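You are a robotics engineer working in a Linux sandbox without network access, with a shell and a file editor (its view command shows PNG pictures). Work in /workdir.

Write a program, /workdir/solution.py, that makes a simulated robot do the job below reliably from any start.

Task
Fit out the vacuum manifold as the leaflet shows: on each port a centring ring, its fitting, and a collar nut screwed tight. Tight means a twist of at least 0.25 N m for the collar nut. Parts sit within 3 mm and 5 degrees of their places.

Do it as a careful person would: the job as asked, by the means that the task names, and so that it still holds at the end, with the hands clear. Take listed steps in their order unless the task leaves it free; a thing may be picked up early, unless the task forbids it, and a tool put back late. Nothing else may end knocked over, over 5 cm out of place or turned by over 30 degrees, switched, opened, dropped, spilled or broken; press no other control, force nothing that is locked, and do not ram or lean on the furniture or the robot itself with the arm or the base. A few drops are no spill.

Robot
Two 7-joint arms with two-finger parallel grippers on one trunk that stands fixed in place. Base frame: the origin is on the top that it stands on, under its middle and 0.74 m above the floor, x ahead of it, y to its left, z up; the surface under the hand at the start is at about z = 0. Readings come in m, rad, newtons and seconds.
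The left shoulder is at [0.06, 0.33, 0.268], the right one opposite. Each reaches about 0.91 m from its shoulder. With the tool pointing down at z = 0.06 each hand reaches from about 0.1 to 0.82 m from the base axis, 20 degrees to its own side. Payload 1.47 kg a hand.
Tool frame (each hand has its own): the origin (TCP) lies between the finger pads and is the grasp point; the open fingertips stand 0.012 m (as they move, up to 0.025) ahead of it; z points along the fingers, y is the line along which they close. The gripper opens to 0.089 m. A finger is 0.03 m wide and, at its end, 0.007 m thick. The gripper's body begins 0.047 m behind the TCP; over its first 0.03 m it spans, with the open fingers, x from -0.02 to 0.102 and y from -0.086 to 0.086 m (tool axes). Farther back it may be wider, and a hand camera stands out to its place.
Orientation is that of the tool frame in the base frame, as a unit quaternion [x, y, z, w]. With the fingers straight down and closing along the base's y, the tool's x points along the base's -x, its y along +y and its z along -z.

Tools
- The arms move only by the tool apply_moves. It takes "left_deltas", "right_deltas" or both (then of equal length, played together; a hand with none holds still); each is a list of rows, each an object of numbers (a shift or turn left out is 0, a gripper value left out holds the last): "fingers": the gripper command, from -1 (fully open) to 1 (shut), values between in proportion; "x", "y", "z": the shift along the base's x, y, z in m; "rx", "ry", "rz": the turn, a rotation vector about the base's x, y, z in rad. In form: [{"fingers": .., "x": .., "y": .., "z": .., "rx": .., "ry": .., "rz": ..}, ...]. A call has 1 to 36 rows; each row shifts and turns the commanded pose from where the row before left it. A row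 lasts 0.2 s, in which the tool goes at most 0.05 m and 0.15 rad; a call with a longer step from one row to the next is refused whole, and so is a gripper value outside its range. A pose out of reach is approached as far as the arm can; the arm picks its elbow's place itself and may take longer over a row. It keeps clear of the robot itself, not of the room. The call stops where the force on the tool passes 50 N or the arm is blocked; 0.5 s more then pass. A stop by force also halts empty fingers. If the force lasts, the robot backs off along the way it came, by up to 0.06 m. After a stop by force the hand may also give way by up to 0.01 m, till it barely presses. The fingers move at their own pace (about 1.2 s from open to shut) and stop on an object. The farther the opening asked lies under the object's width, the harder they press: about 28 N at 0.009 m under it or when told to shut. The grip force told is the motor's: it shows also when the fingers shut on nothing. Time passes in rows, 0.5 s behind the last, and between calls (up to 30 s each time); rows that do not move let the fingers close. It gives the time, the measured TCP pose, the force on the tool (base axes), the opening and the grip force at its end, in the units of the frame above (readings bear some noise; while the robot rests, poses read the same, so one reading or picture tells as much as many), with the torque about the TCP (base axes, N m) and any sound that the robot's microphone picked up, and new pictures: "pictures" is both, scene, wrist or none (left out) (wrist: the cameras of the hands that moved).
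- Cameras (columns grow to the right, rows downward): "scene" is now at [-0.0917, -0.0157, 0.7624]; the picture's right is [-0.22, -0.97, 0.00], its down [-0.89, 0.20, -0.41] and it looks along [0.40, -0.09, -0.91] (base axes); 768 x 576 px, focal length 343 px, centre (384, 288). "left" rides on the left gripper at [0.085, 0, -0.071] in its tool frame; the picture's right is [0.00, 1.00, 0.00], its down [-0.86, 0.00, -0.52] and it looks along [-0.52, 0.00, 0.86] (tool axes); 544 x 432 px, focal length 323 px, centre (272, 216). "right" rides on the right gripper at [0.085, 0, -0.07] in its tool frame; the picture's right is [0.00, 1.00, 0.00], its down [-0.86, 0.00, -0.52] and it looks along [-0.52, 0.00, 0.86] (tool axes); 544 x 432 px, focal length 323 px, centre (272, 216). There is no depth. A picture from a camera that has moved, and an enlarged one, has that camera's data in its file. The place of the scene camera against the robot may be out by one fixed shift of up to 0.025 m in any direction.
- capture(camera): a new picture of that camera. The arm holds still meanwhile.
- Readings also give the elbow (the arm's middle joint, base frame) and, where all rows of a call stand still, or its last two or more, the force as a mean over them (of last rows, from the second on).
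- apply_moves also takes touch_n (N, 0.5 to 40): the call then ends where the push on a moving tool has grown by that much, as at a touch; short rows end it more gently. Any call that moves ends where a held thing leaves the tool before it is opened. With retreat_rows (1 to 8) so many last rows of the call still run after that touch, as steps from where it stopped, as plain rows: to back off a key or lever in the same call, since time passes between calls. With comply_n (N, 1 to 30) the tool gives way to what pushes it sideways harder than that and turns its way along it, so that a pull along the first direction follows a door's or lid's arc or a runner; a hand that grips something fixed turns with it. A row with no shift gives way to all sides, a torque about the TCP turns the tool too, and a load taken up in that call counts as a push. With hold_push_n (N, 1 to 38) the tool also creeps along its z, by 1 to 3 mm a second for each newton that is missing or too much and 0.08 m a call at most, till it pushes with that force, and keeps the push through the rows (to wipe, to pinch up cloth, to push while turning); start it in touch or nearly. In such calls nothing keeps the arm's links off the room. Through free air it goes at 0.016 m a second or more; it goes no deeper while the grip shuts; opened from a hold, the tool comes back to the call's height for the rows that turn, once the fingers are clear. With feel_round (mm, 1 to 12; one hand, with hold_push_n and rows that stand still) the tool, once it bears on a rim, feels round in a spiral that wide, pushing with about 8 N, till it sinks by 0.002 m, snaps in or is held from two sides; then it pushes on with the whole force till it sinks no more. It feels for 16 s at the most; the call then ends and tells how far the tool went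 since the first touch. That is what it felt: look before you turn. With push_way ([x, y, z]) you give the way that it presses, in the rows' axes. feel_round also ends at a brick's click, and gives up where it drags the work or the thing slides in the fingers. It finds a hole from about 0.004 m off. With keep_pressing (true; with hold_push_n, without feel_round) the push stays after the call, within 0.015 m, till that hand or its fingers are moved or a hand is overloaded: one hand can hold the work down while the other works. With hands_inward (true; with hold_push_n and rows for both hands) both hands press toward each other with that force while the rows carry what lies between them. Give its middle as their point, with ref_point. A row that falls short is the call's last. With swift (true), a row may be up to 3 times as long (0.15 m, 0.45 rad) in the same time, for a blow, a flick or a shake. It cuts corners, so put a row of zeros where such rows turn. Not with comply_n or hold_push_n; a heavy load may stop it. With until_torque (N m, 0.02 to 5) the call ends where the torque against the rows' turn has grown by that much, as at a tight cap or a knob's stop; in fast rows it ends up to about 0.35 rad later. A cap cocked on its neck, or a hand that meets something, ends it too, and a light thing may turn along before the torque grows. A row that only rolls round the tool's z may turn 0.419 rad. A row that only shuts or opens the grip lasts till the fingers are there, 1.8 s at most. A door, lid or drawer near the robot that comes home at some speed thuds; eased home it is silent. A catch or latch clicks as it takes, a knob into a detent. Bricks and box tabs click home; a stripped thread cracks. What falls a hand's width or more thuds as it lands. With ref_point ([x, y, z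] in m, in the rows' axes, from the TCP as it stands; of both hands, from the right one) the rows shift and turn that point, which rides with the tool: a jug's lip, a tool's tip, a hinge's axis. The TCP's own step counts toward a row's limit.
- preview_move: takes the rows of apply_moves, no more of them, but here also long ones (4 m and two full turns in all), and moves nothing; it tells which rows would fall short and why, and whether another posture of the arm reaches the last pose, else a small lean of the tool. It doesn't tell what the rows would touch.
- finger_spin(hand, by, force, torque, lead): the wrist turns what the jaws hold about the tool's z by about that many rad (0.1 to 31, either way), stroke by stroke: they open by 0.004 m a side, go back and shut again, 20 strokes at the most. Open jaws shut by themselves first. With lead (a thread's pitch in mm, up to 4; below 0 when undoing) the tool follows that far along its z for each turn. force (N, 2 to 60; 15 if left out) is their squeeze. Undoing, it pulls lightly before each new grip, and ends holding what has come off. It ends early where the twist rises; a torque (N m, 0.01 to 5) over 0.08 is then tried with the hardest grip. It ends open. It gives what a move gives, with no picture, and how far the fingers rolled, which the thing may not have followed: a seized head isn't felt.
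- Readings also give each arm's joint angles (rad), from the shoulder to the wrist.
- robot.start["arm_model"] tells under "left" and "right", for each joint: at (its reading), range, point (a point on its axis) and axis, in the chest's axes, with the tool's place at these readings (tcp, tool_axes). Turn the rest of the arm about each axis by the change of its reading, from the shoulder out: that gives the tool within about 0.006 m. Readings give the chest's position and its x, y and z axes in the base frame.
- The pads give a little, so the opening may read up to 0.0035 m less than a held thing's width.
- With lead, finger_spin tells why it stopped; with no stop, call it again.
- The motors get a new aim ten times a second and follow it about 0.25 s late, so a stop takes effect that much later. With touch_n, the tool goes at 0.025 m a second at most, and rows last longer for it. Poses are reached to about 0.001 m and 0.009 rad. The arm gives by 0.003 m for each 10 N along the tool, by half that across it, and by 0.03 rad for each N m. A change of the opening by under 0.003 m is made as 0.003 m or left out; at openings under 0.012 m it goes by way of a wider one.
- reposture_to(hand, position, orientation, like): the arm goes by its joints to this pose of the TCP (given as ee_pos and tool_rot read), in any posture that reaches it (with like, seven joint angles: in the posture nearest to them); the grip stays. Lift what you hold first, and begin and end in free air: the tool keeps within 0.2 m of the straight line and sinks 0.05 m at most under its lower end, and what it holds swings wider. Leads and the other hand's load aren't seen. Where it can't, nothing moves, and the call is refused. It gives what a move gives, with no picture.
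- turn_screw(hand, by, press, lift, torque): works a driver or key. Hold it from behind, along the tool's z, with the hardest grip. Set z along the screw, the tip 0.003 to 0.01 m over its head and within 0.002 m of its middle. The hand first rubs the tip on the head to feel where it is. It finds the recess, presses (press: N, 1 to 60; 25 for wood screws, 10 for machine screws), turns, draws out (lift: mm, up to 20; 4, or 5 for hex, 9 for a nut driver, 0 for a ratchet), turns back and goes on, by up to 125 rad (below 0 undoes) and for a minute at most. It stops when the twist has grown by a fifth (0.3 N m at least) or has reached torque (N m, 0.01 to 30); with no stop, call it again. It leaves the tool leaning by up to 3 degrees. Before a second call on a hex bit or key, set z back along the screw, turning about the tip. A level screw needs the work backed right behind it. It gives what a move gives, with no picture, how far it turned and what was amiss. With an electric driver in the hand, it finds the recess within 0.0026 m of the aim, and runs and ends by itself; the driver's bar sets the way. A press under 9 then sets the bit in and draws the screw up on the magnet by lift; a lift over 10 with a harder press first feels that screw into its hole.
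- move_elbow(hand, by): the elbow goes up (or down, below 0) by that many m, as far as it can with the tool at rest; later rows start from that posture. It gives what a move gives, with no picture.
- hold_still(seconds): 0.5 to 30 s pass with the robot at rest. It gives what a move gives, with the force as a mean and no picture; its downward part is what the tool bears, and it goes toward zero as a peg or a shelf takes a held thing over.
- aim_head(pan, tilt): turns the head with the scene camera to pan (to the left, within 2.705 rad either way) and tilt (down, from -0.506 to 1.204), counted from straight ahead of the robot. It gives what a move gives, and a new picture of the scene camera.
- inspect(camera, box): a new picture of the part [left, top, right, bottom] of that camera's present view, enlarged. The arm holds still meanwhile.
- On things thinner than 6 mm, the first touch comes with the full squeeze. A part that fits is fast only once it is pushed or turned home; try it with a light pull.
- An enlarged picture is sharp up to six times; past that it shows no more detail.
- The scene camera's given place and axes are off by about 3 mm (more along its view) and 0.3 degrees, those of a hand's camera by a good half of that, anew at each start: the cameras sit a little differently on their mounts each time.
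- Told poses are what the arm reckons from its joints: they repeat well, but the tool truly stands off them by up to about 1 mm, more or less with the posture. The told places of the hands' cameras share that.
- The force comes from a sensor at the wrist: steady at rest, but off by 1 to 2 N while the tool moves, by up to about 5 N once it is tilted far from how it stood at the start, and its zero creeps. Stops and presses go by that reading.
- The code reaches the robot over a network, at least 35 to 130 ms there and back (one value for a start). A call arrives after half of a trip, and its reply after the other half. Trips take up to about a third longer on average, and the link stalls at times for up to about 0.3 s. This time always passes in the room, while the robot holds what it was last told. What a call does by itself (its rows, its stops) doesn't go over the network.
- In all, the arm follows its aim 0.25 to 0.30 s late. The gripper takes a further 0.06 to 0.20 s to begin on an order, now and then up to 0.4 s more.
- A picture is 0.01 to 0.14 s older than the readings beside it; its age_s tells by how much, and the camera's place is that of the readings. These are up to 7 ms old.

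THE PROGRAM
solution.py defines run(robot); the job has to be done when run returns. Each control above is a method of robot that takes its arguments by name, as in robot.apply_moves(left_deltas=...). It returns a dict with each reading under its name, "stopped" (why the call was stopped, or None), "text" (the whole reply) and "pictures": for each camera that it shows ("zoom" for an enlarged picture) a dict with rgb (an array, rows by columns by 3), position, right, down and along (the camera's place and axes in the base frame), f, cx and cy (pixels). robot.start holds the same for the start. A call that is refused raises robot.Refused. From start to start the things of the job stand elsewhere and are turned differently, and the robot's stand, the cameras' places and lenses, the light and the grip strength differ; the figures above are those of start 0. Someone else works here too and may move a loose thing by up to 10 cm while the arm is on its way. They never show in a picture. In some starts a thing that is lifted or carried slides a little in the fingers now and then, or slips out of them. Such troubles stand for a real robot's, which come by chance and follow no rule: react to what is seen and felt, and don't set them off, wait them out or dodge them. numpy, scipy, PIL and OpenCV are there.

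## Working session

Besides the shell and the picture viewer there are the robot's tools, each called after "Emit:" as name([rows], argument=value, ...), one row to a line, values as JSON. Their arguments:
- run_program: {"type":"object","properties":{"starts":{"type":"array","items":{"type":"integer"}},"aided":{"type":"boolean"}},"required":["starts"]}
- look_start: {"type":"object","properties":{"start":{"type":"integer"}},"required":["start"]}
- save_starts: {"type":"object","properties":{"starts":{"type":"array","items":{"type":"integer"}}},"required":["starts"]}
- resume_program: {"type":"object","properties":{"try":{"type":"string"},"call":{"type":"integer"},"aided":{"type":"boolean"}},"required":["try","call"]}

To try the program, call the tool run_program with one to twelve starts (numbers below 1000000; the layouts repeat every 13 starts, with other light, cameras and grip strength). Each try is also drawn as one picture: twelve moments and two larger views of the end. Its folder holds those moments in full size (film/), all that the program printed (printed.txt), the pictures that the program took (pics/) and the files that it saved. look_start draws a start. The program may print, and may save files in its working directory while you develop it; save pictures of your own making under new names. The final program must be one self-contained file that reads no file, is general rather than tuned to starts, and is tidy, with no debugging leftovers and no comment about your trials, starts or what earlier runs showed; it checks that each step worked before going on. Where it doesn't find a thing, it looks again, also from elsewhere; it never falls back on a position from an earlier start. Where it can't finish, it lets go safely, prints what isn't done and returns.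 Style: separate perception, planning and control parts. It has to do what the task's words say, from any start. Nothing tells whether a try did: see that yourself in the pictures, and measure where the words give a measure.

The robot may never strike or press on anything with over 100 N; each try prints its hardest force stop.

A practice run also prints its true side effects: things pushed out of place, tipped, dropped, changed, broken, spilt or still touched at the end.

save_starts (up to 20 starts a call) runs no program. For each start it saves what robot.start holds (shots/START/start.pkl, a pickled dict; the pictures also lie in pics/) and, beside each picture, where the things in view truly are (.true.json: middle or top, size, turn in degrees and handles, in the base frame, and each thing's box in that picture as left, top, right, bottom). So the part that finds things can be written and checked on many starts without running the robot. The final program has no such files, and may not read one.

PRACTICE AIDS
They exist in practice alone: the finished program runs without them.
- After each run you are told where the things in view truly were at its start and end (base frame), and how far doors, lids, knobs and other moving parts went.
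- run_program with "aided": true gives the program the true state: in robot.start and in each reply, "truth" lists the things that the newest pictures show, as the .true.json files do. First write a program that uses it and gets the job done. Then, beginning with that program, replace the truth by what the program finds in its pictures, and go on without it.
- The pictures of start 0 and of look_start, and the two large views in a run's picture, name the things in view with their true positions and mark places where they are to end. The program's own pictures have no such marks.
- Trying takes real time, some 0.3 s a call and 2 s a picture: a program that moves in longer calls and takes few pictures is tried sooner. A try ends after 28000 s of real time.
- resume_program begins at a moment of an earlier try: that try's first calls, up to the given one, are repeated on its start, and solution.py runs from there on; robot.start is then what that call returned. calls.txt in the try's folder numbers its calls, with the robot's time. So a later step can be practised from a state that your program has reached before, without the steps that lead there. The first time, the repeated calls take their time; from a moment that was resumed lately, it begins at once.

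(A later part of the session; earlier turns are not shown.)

```bash
cd /workdir && cat src/p3_control.py
```

```text
# ======================================================================================
# Control: one arm with its gripper and its camera
# ======================================================================================

class Mishap(Exception):
    """A step did not work out; it may be tried again."""


class Arm:
    """Drives one arm. `aim` is the pose last commanded, `load` the held part in the tool frame."""

    def __init__(self, robot, side):
        self.robot, self.side, self.eye, self.load = robot, side, Eye(), None
        start = robot.start
        self.reach = Reach(np.add(start["arm_model"][side]["point"][0], start["chest position"]))
        self.read(start)
        self.aim = self.tool
        camera = self.eye.view(start["pictures"][side], self.tool, self.opening).camera
        self.camera = replace(camera, pose=self.tool.inverse() @ camera.pose)

    def read(self, reply):
        """Take over a reply's readings; gives what the arm leant on or why it stopped, if it did."""
        def reading(name):
            return np.array(reply[f"{self.side}_{name}"], float)

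        self.tool = Pose(reading("ee_pos"), Rotation.from_quat(reading("tool_rot")).as_matrix())
        self.joints, self.elbow, self.force = reading("joint angles"), reading("elbow"), reading("ft_force")
        self.stance = self.reach.stance(self.tool, self.reach.outward * self.joints[6])
        self.opening, self.squeeze = float(reading("opening")), float(reading("gripper_force"))
        return next((key for key in reply if "leant on" in key), reply["stopped"] or "")

    @property
    def held(self):
        """The load in the base frame."""
        return Part(self.load.shape, self.tool @ self.load.pose)

    def look(self):
        reply = self.robot.capture(camera=self.side)
        return self.eye.view(reply["pictures"][self.side], self.tool, self.opening)

    def magnify(self, points):
        """An enlarged view that takes in these points."""
        pixels = self.camera.project(self.tool.inverse() @ points)
        low, high, size = pixels.min(0), pixels.max(0), np.array(self.camera.size[::-1])
        half = size / 2 * np.clip(np.max((1.2 * (high - low) + 24) / size), 1 / 6, 1)
        middle = np.clip((low + high) / 2, half, size - half)
        reply = self.robot.inspect(camera=self.side, box=[round(edge) for edge in (*middle - half, *middle + half)])
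        return self.eye.view(reply["pictures"]["zoom"], self.tool, self.opening, enlarged=True)

    def rows(self, poses, pace, turn_pace):
        """The rows that lead from the aim through these poses, each within the two paces."""
        rows = []
        for before, pose in zip([self.aim, *poses], poses):
            shift, spin = pose.p - before.p, rotation_vector(pose.R @ before.R.T)
            count = int(max(norm(shift) / pace, norm(spin) / turn_pace)) + 1
            rows += [dict(zip(("x", "y", "z", "rx", "ry", "rz"), (np.r_[shift, spin] / count).tolist()))] * count
        return rows

    def can_follow(self, poses):
        try:
            reply = self.robot.preview_move(**{f"{self.side}_deltas": self.rows(poses, 1.0, 2.0)})
        except self.robot.Refused:
            return False
        return "fall short" not in reply["text"]

    def play(self, rows, **options):
        """Run the rows; tells whether a touch that was asked for ended them."""
        for first in range(0, len(rows), 36):
            reply = self.robot.apply_moves(**{f"{self.side}_deltas": rows[first:first + 36]}, **options)
            stopped = self.read(reply)
            if stopped:
                self.aim = self.tool
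                if "asked" not in stopped:
                    raise Mishap(stopped)
                return True
        return False

    def move(self, poses, pace=0.048, opening=None, **options):
        """Go through the poses at so many metres a row; tells whether a touch ended the move."""
        fingers = {} if opening is None else self.finger_row(opening)
        if self.play([row | fingers for row in self.rows(poses + poses[-1:], pace, 0.148)], **options):
            return True
        miss, skew = self.tool.p - poses[-1].p, rotation_vector(self.tool.R @ poses[-1].R.T)
        self.aim = Pose(poses[-1].p + miss / 2, turn(skew / 2) @ poses[-1].R)
        if norm(miss) > 0.006 or norm(skew) > 0.06:
            self.aim = self.tool
            raise Mishap(f"the {self.side} arm fell short of its goal")
        return False

    def settle(self, pose):
        """Edge closer to the pose while the tool stands beside it."""
        for _ in range(6):
            if norm(level(self.tool.p - pose.p)) > 0.0004:
                self.move([pose], pace=0.02)

    def rise_to(self, height, **options):
        return self.move([self.aim.shifted(Z * (height - self.aim.p[2]))], pace=0.02, **options)

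    @staticmethod
    def finger_row(opening):
        return {"fingers": float(np.clip(1 - 2 * opening / FULL_OPENING, -1, 1))}

    def set_fingers(self, opening):
        """Drive the fingers to this opening or onto what is in their way; they may be slow to start."""
        for _ in range(3):
            miss = self.opening - opening
            if miss < -0.002 or (miss > 0.002 and self.squeeze < 10):
                with suppress(Mishap):
                    self.play([self.finger_row(opening)])

    def grips(self, shape):
        return self.squeeze > 0.6 and abs(self.opening - shape.width) < 0.007

    def grips_steadily(self, shape):
        before = self.opening
        self.read(self.robot.hold_still(seconds=0.5))
        return self.grips(shape) and abs(self.opening - before) < 0.001

    def grip(self, part):
        """Shut the fingers on the part; a rubber ring is only nipped, so that it stays round."""
        for _ in range(4):
            self.set_fingers(RING.width - 0.0042 if part.shape is RING else 0)
            if self.grips_steadily(part.shape):
                break
            self.set_fingers(max(self.opening, part.shape.width) + 0.003)
        else:
            return False
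        pose = self.tool.inverse() @ part.pose
        pose = pose.turned(swing(pose.axis, pose.axis * (1, 0, 1)), pose @ part.shape.waist)
        self.load = Part(part.shape, pose.shifted(-Y * (pose @ part.shape.waist)))
        return True

    def release(self, opening):
        self.load = None
        self.set_fingers(opening)

    def raise_elbow(self):
        """Bring the elbow back over the line from the shoulder to the hand if it has sunk aside."""
        if abs(np.cross(heading(self.stance[0]), self.elbow - self.reach.shoulder)[2]) > 0.06:
            with suppress(self.robot.Refused):
                self.read(self.robot.move_elbow(hand=self.side, by=0.2))
                self.aim = self.tool

    @property
    def twisted(self):
        """Whether the shoulder has wound itself round, which leaves its first joint little room."""
        return abs(self.joints[2]) > 2.2

    def untwist(self):
        first, second, third, *rest = self.joints.tolist()
        with suppress(self.robot.Refused):
            self.read(self.robot.reposture_to(hand=self.side, position=self.tool.p.tolist(),
                                              orientation=Rotation.from_matrix(self.tool.R).as_quat().tolist(),
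                                              like=[wrap(first + np.pi), -second, wrap(third + np.pi), *rest]))
            self.aim = self.tool

    def spin(self, angle, torque):
        """Screw what lies between the fingers; tells whether the twist rose to this torque."""
        reply = self.robot.finger_spin(hand=self.side, by=angle, force=30, torque=torque,
                                       lead=float(np.sign(angle) * THREAD_PITCH * 1000))
        stopped = self.read(reply)
        self.aim = self.tool
        return "torque asked" in stopped
```

```bash
cd /workdir && cat src/p4_job.py
```

```text
# ======================================================================================
# The job: rings, fittings and nuts, in the leaflet's order
# ======================================================================================

TIGHT = 0.45  # N m, with a margin over the 0.25 that is asked for
MOST_STEPS = 120


class Stuck(Exception):
    """The job cannot be finished."""


class NoWay(Mishap):
    """No hand can get to a goal."""


class Job:
    """One arm works at a time, while the other rests out of its way."""

    def __init__(self, robot):
        self.robot, self.scene = robot, Scene()
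        self.arms = [Arm(robot, side) for side in ("left", "right")]
        self.arm, self.goal = None, None
        self.resting = set()
        self.shunned = []  # tool poses that were of no use for the part at hand
        self.barred = None  # likewise, an arm
        self.unchecked = set()  # ports on which something may have changed
        self.tightened = set()

    @property
    def manifold(self):
        return self.scene.manifold

    @property
    def fitters(self):
        """The arms that can work on the manifold, less one that found no way to the port at hand."""
        arms = [arm for arm in self.arms if arm.eye.calibrated]
        return [arm for arm in arms if arm is not self.barred] or arms

    @property
    def fitter(self):
        """The arm that is to work on the manifold next."""
        return self.arm if self.arm in self.fitters else next(iter(self.fitters), None)

    def undone(self):
        if not self.manifold or not self.manifold.names:
            return ["all rings, fittings and nuts"]
        return [f"the {shape.name} on {self.manifold.names[port]}" for port, shape in self.manifold.missing()]

    def work(self):
        for self.arm in self.arms:
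            self.look()
        for _ in range(MOST_STEPS):
            try:
                self.step()
            except (Mishap, self.robot.Refused) as mishap:
                print(f"Trying again: {mishap}.")
                if isinstance(mishap, NoWay):
                    self.barred = self.fitter
                elif self.goal:
                    self.shunned.append(self.goal.pose)
                self.back_off()
            if not self.undone():
                return
        raise Stuck("too many steps went wrong")

    def step(self):
        """Do the one thing that comes next, as things now stand."""
        if not self.manifold:
            self.find_manifold()
        elif not self.manifold.names or not self.fitters:
            self.study_manifold()
        elif self.arm.load:
            self.deliver(*self.manifold.missing()[0])
        elif self.unchecked:
            self.check(min(self.unchecked))
        elif strays := [part for part in self.scene.loose if self.manifold.port_under(part) is not None]:
            self.clear_up(strays[0])
        elif awkward := hemmed_in(self.scene, self.arms, self.shunned):
            self.pick_up(awkward[:1])
        else:
            self.fetch(self.manifold.missing()[0][1])

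    # ---- getting about

    def travel(self, arm, pose, opening=None, onward=()):
        """Take the arm to the pose, if there is a clear way there and on through `onward`."""
        room = Room(self.scene)
        hand = gripper_points(max(arm.opening, opening or 0))
        if arm.load:
            hand = np.concatenate([hand, arm.load.hull])
        arm.raise_elbow()
        routes = (plan_route(arm.reach, arm.stance, pose, room, hand, slanted) for slanted in (False, True))
        route = next((route for route in routes if route and arm.can_follow([*route, *onward])), None)
        if not route:
            return False
        self.resting.discard(arm)
        for blind, leg in itertools.groupby(route, lambda tool: room.risk(np.r_[tool @ hand, arm.reach.limbs(tool)]) > 0.02):
            if arm.move(list(leg), opening=opening, **{"touch_n": 8} if blind else {}):
                raise Mishap("the hand met something on its way")
        return True

    def rest(self, arm):
        if arm not in self.resting and self.travel(arm, arm.reach.resting_place(arm.stance[5])):
            self.resting.add(arm)
            if arm.twisted:
                arm.untwist()

    def approach(self, goals):
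        """Go to the stand-off of the best goal that can be reached; gives that goal."""
        refused = []
        for goal in ranked(list(goals), Room(self.scene), self.shunned):
            for arm in self.arms:
                if arm is not goal.arm or (arm.twisted and not arm.load):
                    self.rest(arm)
            self.arm, self.goal = goal.arm, goal
            if self.travel(goal.arm, goal.standoff, None if goal.arm.load else goal.opening, [goal.pose]):
                return goal
            refused.append(goal.pose)
        self.shunned += refused
        raise NoWay("there is no clear way for the hand")

    def back_off(self):
        """After a mishap, lift the hand clear and put down its load, if that is still held."""
        arm = self.arm
        with suppress(Mishap, self.robot.Refused):
            self.check_load()
            if arm.load and self.on_thread(arm.held):
                arm.release(NUT.width + JAW_PLAY)
            lowest = (arm.held.hull if arm.load else arm.tool @ gripper_points(arm.opening))[:, 2].min()
            tops = [block.hull[:, 2].max() for block in self.scene.blocks() if norm(level(block.middle - arm.tool.p)) < 0.06]
            if (lack := max([SENSOR.height, *tops]) + 0.01 - lowest) > 0:
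                arm.rise_to(arm.tool.p[2] + lack, touch_n=10)
            self.look()
            if arm.load:
                self.set_down()
        self.check_load()

    # ---- looking

    def look(self):
        view = self.arm.look().without([self.arm.held.hull] if self.arm.load else [])
        self.scene.observe(view, self.arm.magnify)
        return view

    def look_around(self, point, spread):
        """Look from where most of the unsearched bench round this point shows."""
        bench_map = self.scene.map
        chance = bench_map.unsearched * np.exp(-(norm(bench_map.cells - level(point)) / spread) ** 2)
        goals = [goal for arm in self.arms for goal in vantages(arm, bench_map, chance, 0.2 * (arm is not self.arm))]
        self.shunned.append(self.approach(goals).pose)
        self.look()

    def find_manifold(self):
        ahead = 0.35 * heading(self.robot.start["head pan, tilt"][0])
        for spread in np.linspace(0.12, 0.5, 16):
            self.look_around(next((port.middle for port in self.scene.ports if port.merit > CERTAIN), ahead), spread)
            if self.manifold:
                return
        raise Stuck("the manifold is nowhere to be seen")

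    def study_manifold(self):
        arms = [arm for arm in self.arms if all(arm.reach.serves(self.manifold.home(port, PORT)) for port in PORTS)]
        if not arms:
            raise Stuck("the manifold is out of reach")
        for arm in arms[::-1]:
            self.study_ports(arm)

    def study_ports(self, arm):
        """See the ports from all round, to read their labels and to calibrate the arm's camera."""
        manifold, sightings = self.manifold, []
        for height, roll in ((0.2, 2.1), (0.27, 0.7), (0.17, -0.7), (0.23, -2.1)):
            with suppress(NoWay):
                self.shunned.append(self.approach(overlooks(arm, manifold.pose.p, height, roll)).pose)
                view = self.look()
                manifold.read_labels(view)
                for port in PORTS:
                    seen = manifold.match(view, port, PORT)
                    if seen.merit > PLAUSIBLE and view.shows(seen.hull).all():
                        mark = manifold.pose.inverse() @ manifold.home(port, PORT).middle
                        sightings.append((view.camera.pose, mark, seen.middle))
        if len(sightings) > 2 * len(PORTS):
            manifold.pose = arm.eye.calibrate(sightings, manifold.pose)

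    def find(self, shape):
        """The loose parts of this shape, after a search for as many as should be about."""
        scene, count = self.scene, sum(wanted is shape for _, wanted in self.manifold.missing())
        for look in itertools.count():
            if len(scene.parts(shape)) >= count:
                scene.astray.pop(shape, None)
            if len(scene.parts(shape)) >= (count if look < 8 else 1):
                return scene.parts(shape)
            if look == 12:
                scene.lose(self.manifold.home(1, shape))
            if look == 30:
                raise Stuck(f"no {shape.name} is to be seen")
            if shape in scene.astray:
                self.look_around(scene.astray[shape], 0.1 + 0.02 * look)
            else:
                self.look_around(self.manifold.pose.p, 0.3 + 0.02 * look)

    def confirm(self, part, view):
        """Measure the part anew, as it may have been moved since it was last seen."""
        seen = best_match(view, part.shape, [part.pose])
        if seen.merit < PLAUSIBLE:
            self.lose(part)
            raise Mishap(f"the {part.shape.name} is no longer where it was")
        part.pose = seen.pose

    def lose(self, part):
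        """Have the part looked for, also on the ports if it was up near them."""
        self.scene.lose(part)
        if part.middle[2] > PORT_TOP and norm(level(part.middle - self.manifold.pose.p)) < 0.25:
            self.unchecked |= set(PORTS) - self.tightened

    def check_load(self):
        """Give up the load as lost if it can be neither felt nor seen between the fingers."""
        arm = self.arm
        if arm.load and not arm.grips_steadily(arm.load.shape) and find_held(arm.look(), arm.tool, arm.load, arm.opening).support < 0.7:
            self.lose(arm.held)
            arm.load = None

    def check(self, port):
        """See what lies on top on the port, and whether it is home."""
        arm, manifold = self.fitter, self.manifold
        layers = manifold.layers(port)
        homes = [manifold.home(port, shape) for shape in layers[:len(manifold.stacks[port]) + 1]]
        for attempt, roll in enumerate((None, arm.stance[5], -1.5, 0.0, 1.5)):
            if roll is not None:
                self.approach(overlooks(arm, homes[0].middle, 0.21, roll))
            elif norm(level(arm.tool.p - homes[0].middle)) > 0.02 or arm.tool.p[2] < homes[-1].middle[2] + 0.06:
                continue
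            seen = manifold.uppermost(arm.magnify(np.concatenate([home.hull for home in homes])), port)
            if seen.support > 0.8 - 0.03 * attempt:
                break
        else:
            raise Stuck(f"what lies on {manifold.names[port]} cannot be made out")
        layer = layers.index(seen.shape)
        for gone in manifold.stack(port)[layer + 1:]:
            self.scene.lose(gone)
        self.scene.loose = [part for part in self.scene.loose if manifold.port_under(part) != port]
        seated = norm(seen.middle - homes[layer].middle) < 0.004 and seen.tilt < 0.04
        if seated and (seen.shape is not NUT or port in self.tightened):
            manifold.stacks[port] = layers[:layer + 1]
            self.shunned, self.barred = [], None
        else:
            manifold.stacks[port] = layers[:layer]
            self.scene.loose.append(seen)
        self.unchecked.discard(port)

    # ---- handling

    def fetch(self, shape):
        """Pick up a part of this shape, or else the one that stands in the fingers' way."""
        parts = self.find(shape)
        try:
            self.pick_up(parts)
        except NoWay:
            gaps = {other: min(norm(other.middle - part.middle) for part in parts)
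                    for other in self.scene.loose if other not in parts}
            if min(gaps.values(), default=1) > 0.08:
                raise Stuck(f"no hand can get at the {shape.name}") from None
            self.pick_up([min(gaps, key=gaps.get)])

    def pick_up(self, parts):
        """Pick up the handiest of these like parts, with an arm that can fit it if that can be done."""
        shape, planned = parts[0].shape, {part: part.middle for part in parts}
        goal = self.approach(goal for arm in self.arms for part in parts for goal in grasps(
            part, arm, (arm not in self.fitters) + 0.15 * (arm is not self.arm) + 0.2 * norm(part.middle - arm.tool.p)))
        arm, part = goal.arm, goal.target
        self.confirm(part, self.look())
        grasp, standoff = (pose.shifted(part.middle - planned[part]) for pose in (goal.pose, goal.standoff))
        if Room(self.scene).gap(grasp @ gripper_points(goal.opening), part) < 0.001:
            raise Mishap("something is in the fingers' way")
        arm.move([standoff], pace=0.02)
        arm.set_fingers(goal.opening)
        try:
            if arm.move([grasp], touch_n=5):
                raise Mishap("the hand met something on its way down")
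            if not self.scene.hides(part, arm.tool @ arm.camera.pose.p):
                self.confirm(part, arm.look())
            if not arm.grip(part):
                raise Mishap(f"the fingers did not get hold of the {shape.name}")
            if self.on_thread(part) and arm.rise_to(grasp.p[2] + 0.01, touch_n=15):
                raise Mishap("the thread still holds the nut")
            self.scene.forget(part)
        except Mishap:
            arm.release(goal.opening)
            raise
        finally:
            arm.move([standoff], pace=0.02)

    def deliver(self, port, shape):
        """Put the load on the port if it is wanted there and well held, or else down on the bench."""
        load = self.arm.load
        if self.arm is self.fitter and load.shape is shape and angle_between(load.pose.axis, -Z) < 0.15:
            self.put_on(port)
        else:
            self.set_down()

    def set_down(self):
        """Put the load on a free spot of the bench, to be gripped afresh."""
        arm = self.arm
        goal = self.approach(set_downs(arm, Room(self.scene), self.fitter))
        if not arm.move([goal.pose.shifted(Z * 0.006)], touch_n=4):
            arm.move([goal.pose.shifted(-Z * 0.001)], pace=0.0015, touch_n=3)
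        self.lose(arm.held)
        arm.release(goal.opening)
        arm.move([goal.standoff], pace=0.02)
        self.look()

    def put_on(self, port):
        """Lower the load onto the port and let go of it there."""
        arm, shape = self.arm, self.arm.load.shape
        home, below = self.manifold.home(port, shape), self.manifold.stack(port)[-1]
        hover = self.approach(placings(arm, arm.load, home, below)).standoff
        self.unchecked.add(port)
        for _ in range(3):
            if self.lower_onto(self.line_up(port, below)):
                arm.release(shape.width + JAW_PLAY)
                arm.rise_to(hover.p[2])
                return
            if arm.rise_to(hover.p[2], touch_n=8):
                break
        raise Mishap(f"the {shape.name} would not go down on its seat")

    def line_up(self, port, below):
        """Measure the load and the part that it goes on in one picture.

        Gives that part, moved to where the port's axis most likely is, for it has some play.
        """
        arm = self.arm
        view = arm.magnify(np.concatenate([arm.held.hull, below.hull]))
        load = find_held(view, arm.tool, arm.load, arm.opening)
        if load.support < 0.6 or not arm.grips(load.shape):
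            raise Mishap(f"the {load.shape.name} is not properly between the fingers")
        arm.load = load
        if angle_between(load.pose.axis, -Z) > 0.2:
            raise Mishap(f"the {load.shape.name} has swung round between the fingers")
        view = view.without([arm.held.hull])
        seen = self.manifold.match(view, port, below.shape)
        if seen.merit < PLAUSIBLE or match_freely(view, seen).tilt > 0.07:
            raise Mishap(f"the {below.shape.name} does not sit as it should")
        return replace(seen, pose=seen.pose.shifted(0.4 * (below.middle - seen.middle)))

    def lower_onto(self, below):
        """Lower the load by touch until it all but rests on the part below; tells whether it got there."""
        arm, shape = self.arm, self.arm.load.shape
        attitude = swing(arm.held.pose.axis, Z) @ arm.tool.R

        def with_foot_at(height):
            return Pose(level(below.middle) + Z * height - attitude @ arm.load.pose.p, attitude)

        def sinks_to(height, **options):
            if arm.move([with_foot_at(height)], touch_n=3, **options):
                return False
            arm.settle(with_foot_at(height))
            return True

        if not sinks_to(below.hull[:, 2].max() + 0.004):
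            return False
        if shape is NUT:
            if sinks_to(PORT_TOP + 0.003):
                arm.move([with_foot_at(SEAT[NUT] + THREAD_LENGTH)], pace=0.001, touch_n=3)
            return self.on_thread(arm.held)
        sinks_to(SEAT[shape] + 0.001, pace=0.001)
        return arm.held.pose.p[2] < SEAT[shape] + 0.0028

    def on_thread(self, part):
        """Whether the part is a nut that is so far down on a port that the thread may hold it."""
        return part.shape is NUT and self.manifold.port_under(part) is not None and part.pose.p[2] < PORT_TOP + 0.015

    def clear_up(self, part):
        """Deal with a part that lies on a port and is not home: screw it down or take it off again."""
        port = self.manifold.port_under(part)
        offset = part.middle - self.manifold.home(port, part.shape).middle
        if port in self.tightened:
            self.turn_nut(port, part, -1)
            self.scene.forget(part)
            self.pick_up([Part(NUT, self.manifold.home(port, NUT).pose.shifted(Z * THREAD_LENGTH))])
            self.set_down()
        elif part.shape is NUT and norm(level(offset)) < 0.004 and offset[2] < THREAD_LENGTH + 0.005 and part.tilt < 0.06:
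            self.turn_nut(port, part, 1)
        else:
            self.pick_up([part])

    def turn_nut(self, port, nut, sense):
        """Screw the nut on this port down until it is tight, or, with sense -1, off its thread."""
        arm = self.fitter
        gripped = Part(NUT, Pose(Z * (fingertip(NUT.width) - NUT.overlap) + NUT.waist, DOWN))
        home = self.manifold.home(port, NUT)
        home.pose = home.pose.shifted(Z * np.clip((nut.middle - home.middle)[2], 0, THREAD_LENGTH))
        goal = self.approach(placings(arm, gripped, home, self.manifold.stack(port)[-1]))
        self.unchecked.add(port)
        try:
            if arm.move([goal.pose], touch_n=5):
                raise Mishap("the hand met something on its way down")
            arm.settle(goal.pose)
            self.tightened.discard(port)
            if sense < 0:
                arm.spin(-25.0, 2 * TIGHT)
                arm.release(NUT.width + JAW_PLAY)
            elif any(arm.spin(25.0, TIGHT) for _ in range(3)):
                self.tightened.add(port)
        finally:
            arm.rise_to(goal.standoff.p[2])

    def finish(self):
        """Put down what is still held, and take both hands clear."""
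        for arm in sorted(self.arms, key=lambda arm: arm is not self.arm):
            with suppress(Mishap, self.robot.Refused):
                if arm.load:
                    self.set_down()
                self.rest(arm)


def run(robot):
    job = Job(robot)
    try:
        job.work()
    except (Stuck, Mishap, robot.Refused) as reason:
        print(f"Stopped: {reason}.")
    finally:
        job.finish()
        print(f"Not done: {', '.join(job.undone())}." if job.undone() else "The manifold is fitted out.")
```

```bash
cd /workdir && sed -n 1,330p src/p1_perception.py
```

```text
# ======================================================================================
# Perception: finding and measuring the round parts in the hand cameras' pictures
# ======================================================================================

FIXED = 1e-6  # the slack of a quantity that is taken as known


def log_colours(rgb):
    """Lightness, warmth and greenness; exposure and colour cast only add constants to them."""
    r, g, b = np.moveaxis(np.log(rgb + 4), -1, 0)
    return np.stack([(r + g + b) / 3, r - b, g - (r + b) / 2], -1)


def bench_colour(rgb):
    """The log colour of the blue-grey bench, or None if too little of it shows."""
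    small = cv2.resize(rgb.astype(np.float32), None, fx=0.25, fy=0.25, interpolation=cv2.INTER_AREA)
    colours = log_colours(small).reshape(-1, 3)
    light, warm, green = colours.T
    bluish = colours[(warm > -0.65) & (warm < -0.04) & (abs(green - 0.03) < 0.08) & (light > 3.6)]
    if len(bluish) < 0.12 * len(colours):
        return None
    warmth = np.percentile(bluish[:, 1], 12)
    for _ in range(4):
        alike = bluish[np.argsort(abs(bluish[:, 1] - warmth))[:len(colours) // 10]]
        warmth = np.median(alike[:, 1])
    return np.median(bluish[abs(bluish[:, 1] - warmth) < 0.1], 0)


@dataclass(eq=False)
class Camera:
    """A pinhole camera; the columns of its pose are right, down and along."""
    pose: Pose
    f: float
    centre: np.ndarray
    size: tuple

    def depth(self, points):
        return (points - self.pose.p) @ self.pose.axis

    def project(self, points):
        local = (points - self.pose.p) @ self.pose.R
        return self.centre + self.f * local[..., :2] / np.maximum(local[..., 2:], 1e-3)

    def rays(self, pixels):
        flat = (pixels - self.centre) / self.f
        return flat @ self.pose.R[:, :2].T + self.pose.axis

    def at_height(self, pixels, z):
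        rays = self.rays(pixels)
        return self.pose.p + rays * (z - self.pose.p[2]) / np.minimum(rays[..., 2:], -1e-3)

    def cover(self, solids, margin=0):
        """The mask of the pixels that convex solids, each given by its points, take up."""
        mask = np.zeros(self.size, np.uint8)
        for points in solids:
            if self.depth(points).min() > 0.005:
                outline = cv2.convexHull(np.round(self.project(points)).astype(np.int32))
                cv2.fillConvexPoly(mask, outline, 1)
        return cv2.dilate(mask, np.ones((2 * margin + 1,) * 2, np.uint8)) > 0

    def past_fingers(self, tool, opening):
        """The mask of the pixels that the fingers leave free."""
        boxes = [tool @ grid(*box.T) for box in finger_boxes(opening)]
        return ~self.cover(boxes, int(0.008 * self.f))


def look_up(image, pixels):
    """The image's values at these pixels, zero outside of it."""
    column, row = np.moveaxis(np.round(pixels).astype(int), -1, 0)
    inside = (row >= 0) & (row < image.shape[0]) & (column >= 0) & (column < image.shape[1])
    return image[row * inside, column * inside] * inside


class View:
    """One picture, with the finishes and the edges that show in it."""

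    def __init__(self, rgb, camera, bench, open_pixels):
        self.rgb, self.camera, self.bench = rgb.astype(np.float32), camera, bench
        self.open = open_pixels

    def without(self, solids):
        """The same picture with the pixels of these solids left out."""
        view = copy.copy(self)
        view.open = self.open & ~self.camera.cover(solids, int(0.006 * self.camera.f))
        return view

    def shows(self, points):
        return look_up(self.open, self.camera.project(points))

    @cached_property
    def colours(self):
        return np.moveaxis(log_colours(cv2.GaussianBlur(self.rgb, (0, 0), 0.8)) - self.bench, -1, 0)

    @cached_property
    def finishes(self):
        """For each finish, how well each pixel agrees with it, from 0 to 1."""
        light, warm, green = self.colours
        brass = ramp(warm, 0.42, 0.62) * ramp(green, 0.01, 0.08)
        blue = ramp(warm, -0.2, -0.42)
        plain = (1 - brass) * (1 - blue) * ramp(abs(green), 0.25, 0.15)
        black = ramp(light - np.clip(warm, 0, 0.3), -0.55, -0.85) * plain
        dark = np.maximum(black, ramp(light, 0.0, -0.2) * ramp(warm, 0.14, 0.24) * plain)
        pale = ramp(light + 2 * np.clip(warm, -0.1, 0.3), 0.3, 0.6) * plain
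        bench = ramp(abs(warm), 0.24, 0.12) * ramp(abs(green), 0.14, 0.07)
        return {BENCH: bench, BLACK: black, DARK: dark, BRASS: brass, BLUE: blue, PALE: pale}

    @cached_property
    def slopes(self):
        fine = log_colours(cv2.GaussianBlur(self.rgb, (0, 0), 0.7) + 40)
        coarse = log_colours(cv2.GaussianBlur(self.rgb, (0, 0), 1.1) + 40)
        channels = np.dstack([fine[..., 0], 0.6 * coarse[..., 1]])
        return np.dstack([cv2.Sobel(channels, cv2.CV_32F, *way, scale=1 / 8) for way in ((1, 0), (0, 1))])

    def contrast(self, pixels, normals):
        """The edge strength at pixels[i, j] across normals[i]."""
        slopes = cv2.remap(self.slopes, pixels.astype(np.float32), None, cv2.INTER_CUBIC)
        return norm(slopes[..., :2] * normals[:, None, :1] + slopes[..., 2:] * normals[:, None, 1:])

    def nearest_edges(self, pixels, normals, reach):
        """How far along each normal the likeliest edge lies; NaN where there is none in reach."""
        offsets = np.arange(-np.ceil(reach) - 1, np.ceil(reach) + 1.1, 0.5)
        profile = self.contrast(pixels[:, None] + offsets[:, None] * normals[:, None], normals)
        before, here, after = profile[:, :-2], profile[:, 1:-1], profile[:, 2:]
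        peaks = (here > before) & (here >= after) & (here > 0.018)
        merit = peaks * np.sqrt(here) * np.exp(-(offsets[1:-1] / reach) ** 2)
        best = np.arange(len(pixels)), merit.argmax(1)
        bend = np.minimum(before[best] - 2 * here[best] + after[best], -1e-9)
        found = offsets[1:-1][best[1]] + 0.25 * (before[best] - after[best]) / bend
        return np.where(peaks[best], found, np.nan)

    def bare_bench(self, known):
        """The mask of the pixels that show the bench, its tape, or only the known solids on it."""
        light, warm, green = self.colours
        mat = (abs(warm - 0.2) < 0.2) & (green > 0.12) & (green < 0.35) & (light > -0.8)
        top = ((self.finishes[BENCH] > 0.5) & (light > -1.0) & (light < 0.45)) | mat
        top = ndimage.median_filter(top.astype(np.uint8), 5) > 0
        labels, _ = ndimage.label(ndimage.binary_opening(top, iterations=2))
        top = (np.bincount(labels.ravel())[labels] > 1500) & (labels > 0)
        tape = ndimage.binary_dilation(self.finishes[BRASS] > 0.3) & ndimage.binary_dilation(top, iterations=12)
        bare = (top | tape | self.camera.cover(known, 5)).astype(np.uint8)
        return (cv2.morphologyEx(bare, cv2.MORPH_CLOSE, np.ones((7, 7), np.uint8)) > 0) & self.open


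@dataclass(eq=False)
class Part:
    """A part as seen: `likeness` rates its colours and `support` its edges, each from 0 to 1."""
    shape: Shape
    pose: Pose
    likeness: float = 1.0
    support: float = 1.0

    @property
    def middle(self):
        return self.pose @ self.shape.middle

    @property
    def hull(self):
        return self.pose @ self.shape.hull

    @property
    def block(self):
        return Block(self.pose, self.shape.height, self.shape.radius)

    @property
    def tilt(self):
        return angle_between(self.pose.axis, Z)

    @property
    def merit(self):
        return self.likeness + self.support


class Template:
    """The finishes that a shape in some pose would show to a camera, as points in space."""

    def __init__(self, camera, shape, pose, on_bench, cells=28):
        middle, back = pose @ shape.middle, pose.inverse()
        across = swing(Z, middle - camera.pose.p)[:, :2]
        steps = np.linspace(-1.25, 1.25, cells) * shape.extent
        rays = middle + grid(steps, steps) @ across.T - camera.pose.p
        reach, face = shape.cast(back @ camera.pose.p, rays @ back.R.T)
        hit = np.isfinite(reach)
        points = camera.pose.p + rays * np.where(hit, reach, 1)[:, None]
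        finish = np.where(hit, shape.finish[face], MIRROR)
        if pose.axis[2] < 0.8:  # on a fallen part, bare metal is pale where it mirrors the ceiling
            normals = (unit(level(back @ points)) * shape.normals[face, :1] + Z * shape.normals[face, 1:]) @ pose.R.T
            upward = unit(rays - 2 * normals * np.sum(rays * normals, 1, keepdims=True))[:, 2]
            finish = np.where(hit & (finish >= PALE), np.where(upward > 0.4, PALE, MIRROR), finish)
        if on_bench:
            gap = ndimage.distance_transform_edt(~hit.reshape(cells, cells)).ravel()
            finish[(gap > 1) & (gap < 3.5)] = BENCH
        self.groups = {f: points[finish == f] for f in range(MIRROR) if np.sum(finish == f) > 2}
        self.anchor = self.groups.get(shape.cue, points[hit]).mean(0)

    def likeness(self, view, shifts):
        """How well the picture agrees with the template at each of these shifts."""
        total = weights = 0
        for finish, points in self.groups.items():
            pixels = view.camera.project(points + shifts[:, None])
            seen = look_up(view.open, pixels)
            agreement = np.where(seen, look_up(view.finishes[finish], pixels), 0.45).mean(1)
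            weight = min(len(points), 60) ** 0.5
            total, weights = total + weight * np.log(agreement + 0.05), weights + weight
        return np.exp(total / weights) - 0.05


def traced(view, shape, pose):
    """The shape's lines as the view should show them: points, their pixels and pixel normals."""
    points, tangents = shape.lines(pose.inverse() @ view.camera.pose.p)
    pixels = view.camera.project(pose @ points)
    along = unit(view.camera.project(pose @ (points + 1e-4 * tangents)) - pixels)
    seen = look_up(view.open, pixels)
    return (pose @ points)[seen], pixels[seen], along[seen, ::-1] * (1, -1), seen.mean()


def fit_edges(view, shape, pose, slack, axes=np.eye(3), search=0.003, squash=FIXED):
    """Move the pose until the shape's lines lie on the picture's edges.

    `slack` tells how far the pose may be off along and about the columns of `axes`, and the
    lines are first sought within `search` along the two loosest of them. `squash` is the share
    by which the shape may give along the second column.
    Gives the pose and the share of the lines that found an edge.
    """
    camera, slack = view.camera, np.array([*slack, squash])
    points, pixels, normals, share = traced(view, shape, pose)
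    if share < 0.35:
        return pose, 0.0
    scale = camera.f / camera.depth(pose @ shape.middle)
    steps = np.linspace(-search, search, 2 * int(np.clip(search * scale, 3, 14)) + 1)
    shifts = np.zeros((len(steps) ** 2, 3))
    shifts[:, np.argsort(-slack[:3], kind="stable")[:2]] = grid(steps, steps)
    every = len(points) // 120 + 1
    strength = view.contrast(camera.project(points[::every, None] + shifts @ axes.T), normals[::every])
    merit = np.sqrt(strength).mean(0) * (1 - 0.04 * norm(shifts / slack[:3]) ** 2)
    change = np.r_[shifts[merit.argmax()], 0, 0, 0, 0]
    pose = pose.shifted(axes @ change[:3])
    for reach in np.maximum(np.array([1.5, 1.2, 0.9, 0.7, 0.5, 0.5]) * 1e-3 * scale, 1.2):
        points, pixels, normals, share = traced(view, shape, pose)
        if share < 0.35:
            return pose, 0.0
        misses = np.nan_to_num(view.nearest_edges(pixels, normals, reach), nan=1e3)
        middle, across = pose @ shape.middle, np.outer(axes[:, 1], axes[:, 1])
        motions = [*axes.T, *(np.cross(axis, points - middle) for axis in axes.T), (points - middle) @ across]
        slopes = np.stack([np.sum((camera.project(points + 1e-5 * motion) - pixels) * normals, 1)
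                           for motion in motions], 1) / 1e-5
        weights = 0.3 / (1 + (misses / (0.7 * reach)) ** 2) ** 2
        step = np.linalg.solve((slopes.T * weights) @ slopes + np.diag(slack ** -2),
                               (slopes.T * weights) @ misses - change / slack ** 2)
        change += step
        pose = pose.turned(turn(axes @ step[3:6]) + step[6] * across, middle).shifted(axes @ step[:3])
    return pose, float(np.mean(abs(misses - slopes @ step) < max(0.7, 0.0004 * scale)))


def resting(shape, axis):
    """The shape with its axis this way and its middle over the origin, touching the bench."""
    pose = Pose(np.zeros(3), swing(Z, axis))
    return pose.shifted(-level(pose @ shape.middle) - Z * (pose @ shape.hull)[:, 2].min())


def leaning(angle, count):
    """So many directions all round that lean by this angle from straight up."""
    return np.sin(angle) * heading(np.arange(count) * 2 * np.pi / count) + np.cos(angle) * Z


@lru_cache
def fallen_poses(shape):
    """The ways in which a part can come to rest on the bench, apart from upright."""
    if shape is RING:
        return [resting(shape, axis) for axis in (*leaning(np.pi / 2, 16)[:8], *leaning(0.5, 6))]
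    lying = min(np.arange(np.pi / 2, 1.9, 0.02), key=lambda angle: (resting(shape, leaning(angle, 1)[0]) @ shape.middle)[2])
    return [resting(shape, axis) for axis in (-Z, *leaning(lying, 16), *leaning(0.5, 6))]


def blobs(view, finish, height, limit=18):
    """Pixels at the middles of part-sized patches of a finish; first those with the bench all round."""
    camera, cell = view.camera, 0.003
    span, size = 1.5 * (camera.pose.p[2] - height), (0.016 if finish == BRASS else 0.011) / cell
    steps = np.arange(-span, span, cell)
    pixels = camera.project(level(camera.pose.p) + grid(steps, steps, [height])).reshape(len(steps), -1, 2)

    def from_above(image, blur):
        return cv2.GaussianBlur(look_up(image * view.open, pixels).astype(np.float32), (0, 0), blur)

    response = from_above(view.finishes[finish], size) - 0.8 * from_above(view.finishes[finish], 2.2 * size)
    bench = from_above(view.finishes[BENCH] * (1 - view.finishes[PALE]), 2.2 * size)
    peaks = (response == ndimage.maximum_filter(response, 7)) & (response > 0.13 - 0.1 * bench)
    return pixels[peaks][np.argsort(-(response * bench)[peaks])[:limit]]


def match_colours(view, shape, pose, blob=None, steps=(0.003, 0.001)):
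    """Slide the pose level, from the blob's pixel if one is given, to where the colours fit best."""
    camera, shift = view.camera, np.zeros(3)
    if blob is not None:
        middle = pose @ shape.middle
        pose = pose.shifted(camera.at_height(blob, middle[2]) - middle)
    template = Template(camera, shape, pose, on_bench=np.min(pose @ shape.hull @ Z) < 0.001)
    if blob is not None:
        shift = camera.at_height(blob, template.anchor[2]) - template.anchor
    for step in steps:
        shifts = shift + grid(*[step * np.arange(-3, 4)] * 2, [0])
        likeness = template.likeness(view, shifts) - norm(shifts - shift)
        shift = shifts[likeness.argmax()]
        if likeness.max() < 0.35:
            break
    return Part(shape, pose.shifted(shift), float(likeness.max()), 0.0)


def match_resting(view, part):
    """The part fitted to the edges, with its lowest point kept as high as it is. Upright ones stay so."""
    shape, standing = part.shape, abs(part.pose.axis[2]) > 0.9999
    pose, support = fit_edges(view, shape, part.pose, (0.01, 0.01, 0.001, *[0.005 if standing else 0.2] * 3))
    rest = resting(shape, (part.pose if standing else pose).axis).shifted(Z * part.hull[:, 2].min())
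    middle = view.camera.at_height(view.camera.project(pose @ shape.middle), (rest @ shape.middle)[2])
    return Part(shape, rest.shifted(level(middle)), part.likeness, support)


def match_freely(view, part):
    """The part fitted to the edges, with its height and its tilt measured too."""
    pose, support = fit_edges(view, part.shape, part.pose, (0.01, 0.01, 0.005, 0.2, 0.2, 0.2))
    return Part(part.shape, pose, part.likeness, support)


def best_match(view, shape, poses, blob=None, refine=match_resting):
    """The best part that shows near one of these poses, or at the blob in such an attitude."""
    def best_of(parts):
        refined = [refine(view, part) if part.likeness > (0.25 if blob is None else 0.45) else part for part in parts]
        return max(refined, key=lambda part: part.merit)

    likeliest = sorted((match_colours(view, shape, pose, blob) for pose in poses), key=lambda part: -part.likeness)
    best = best_of([match_colours(view, shape, poses[0], blob, steps=[0.0005]), *likeliest[:6]])
```

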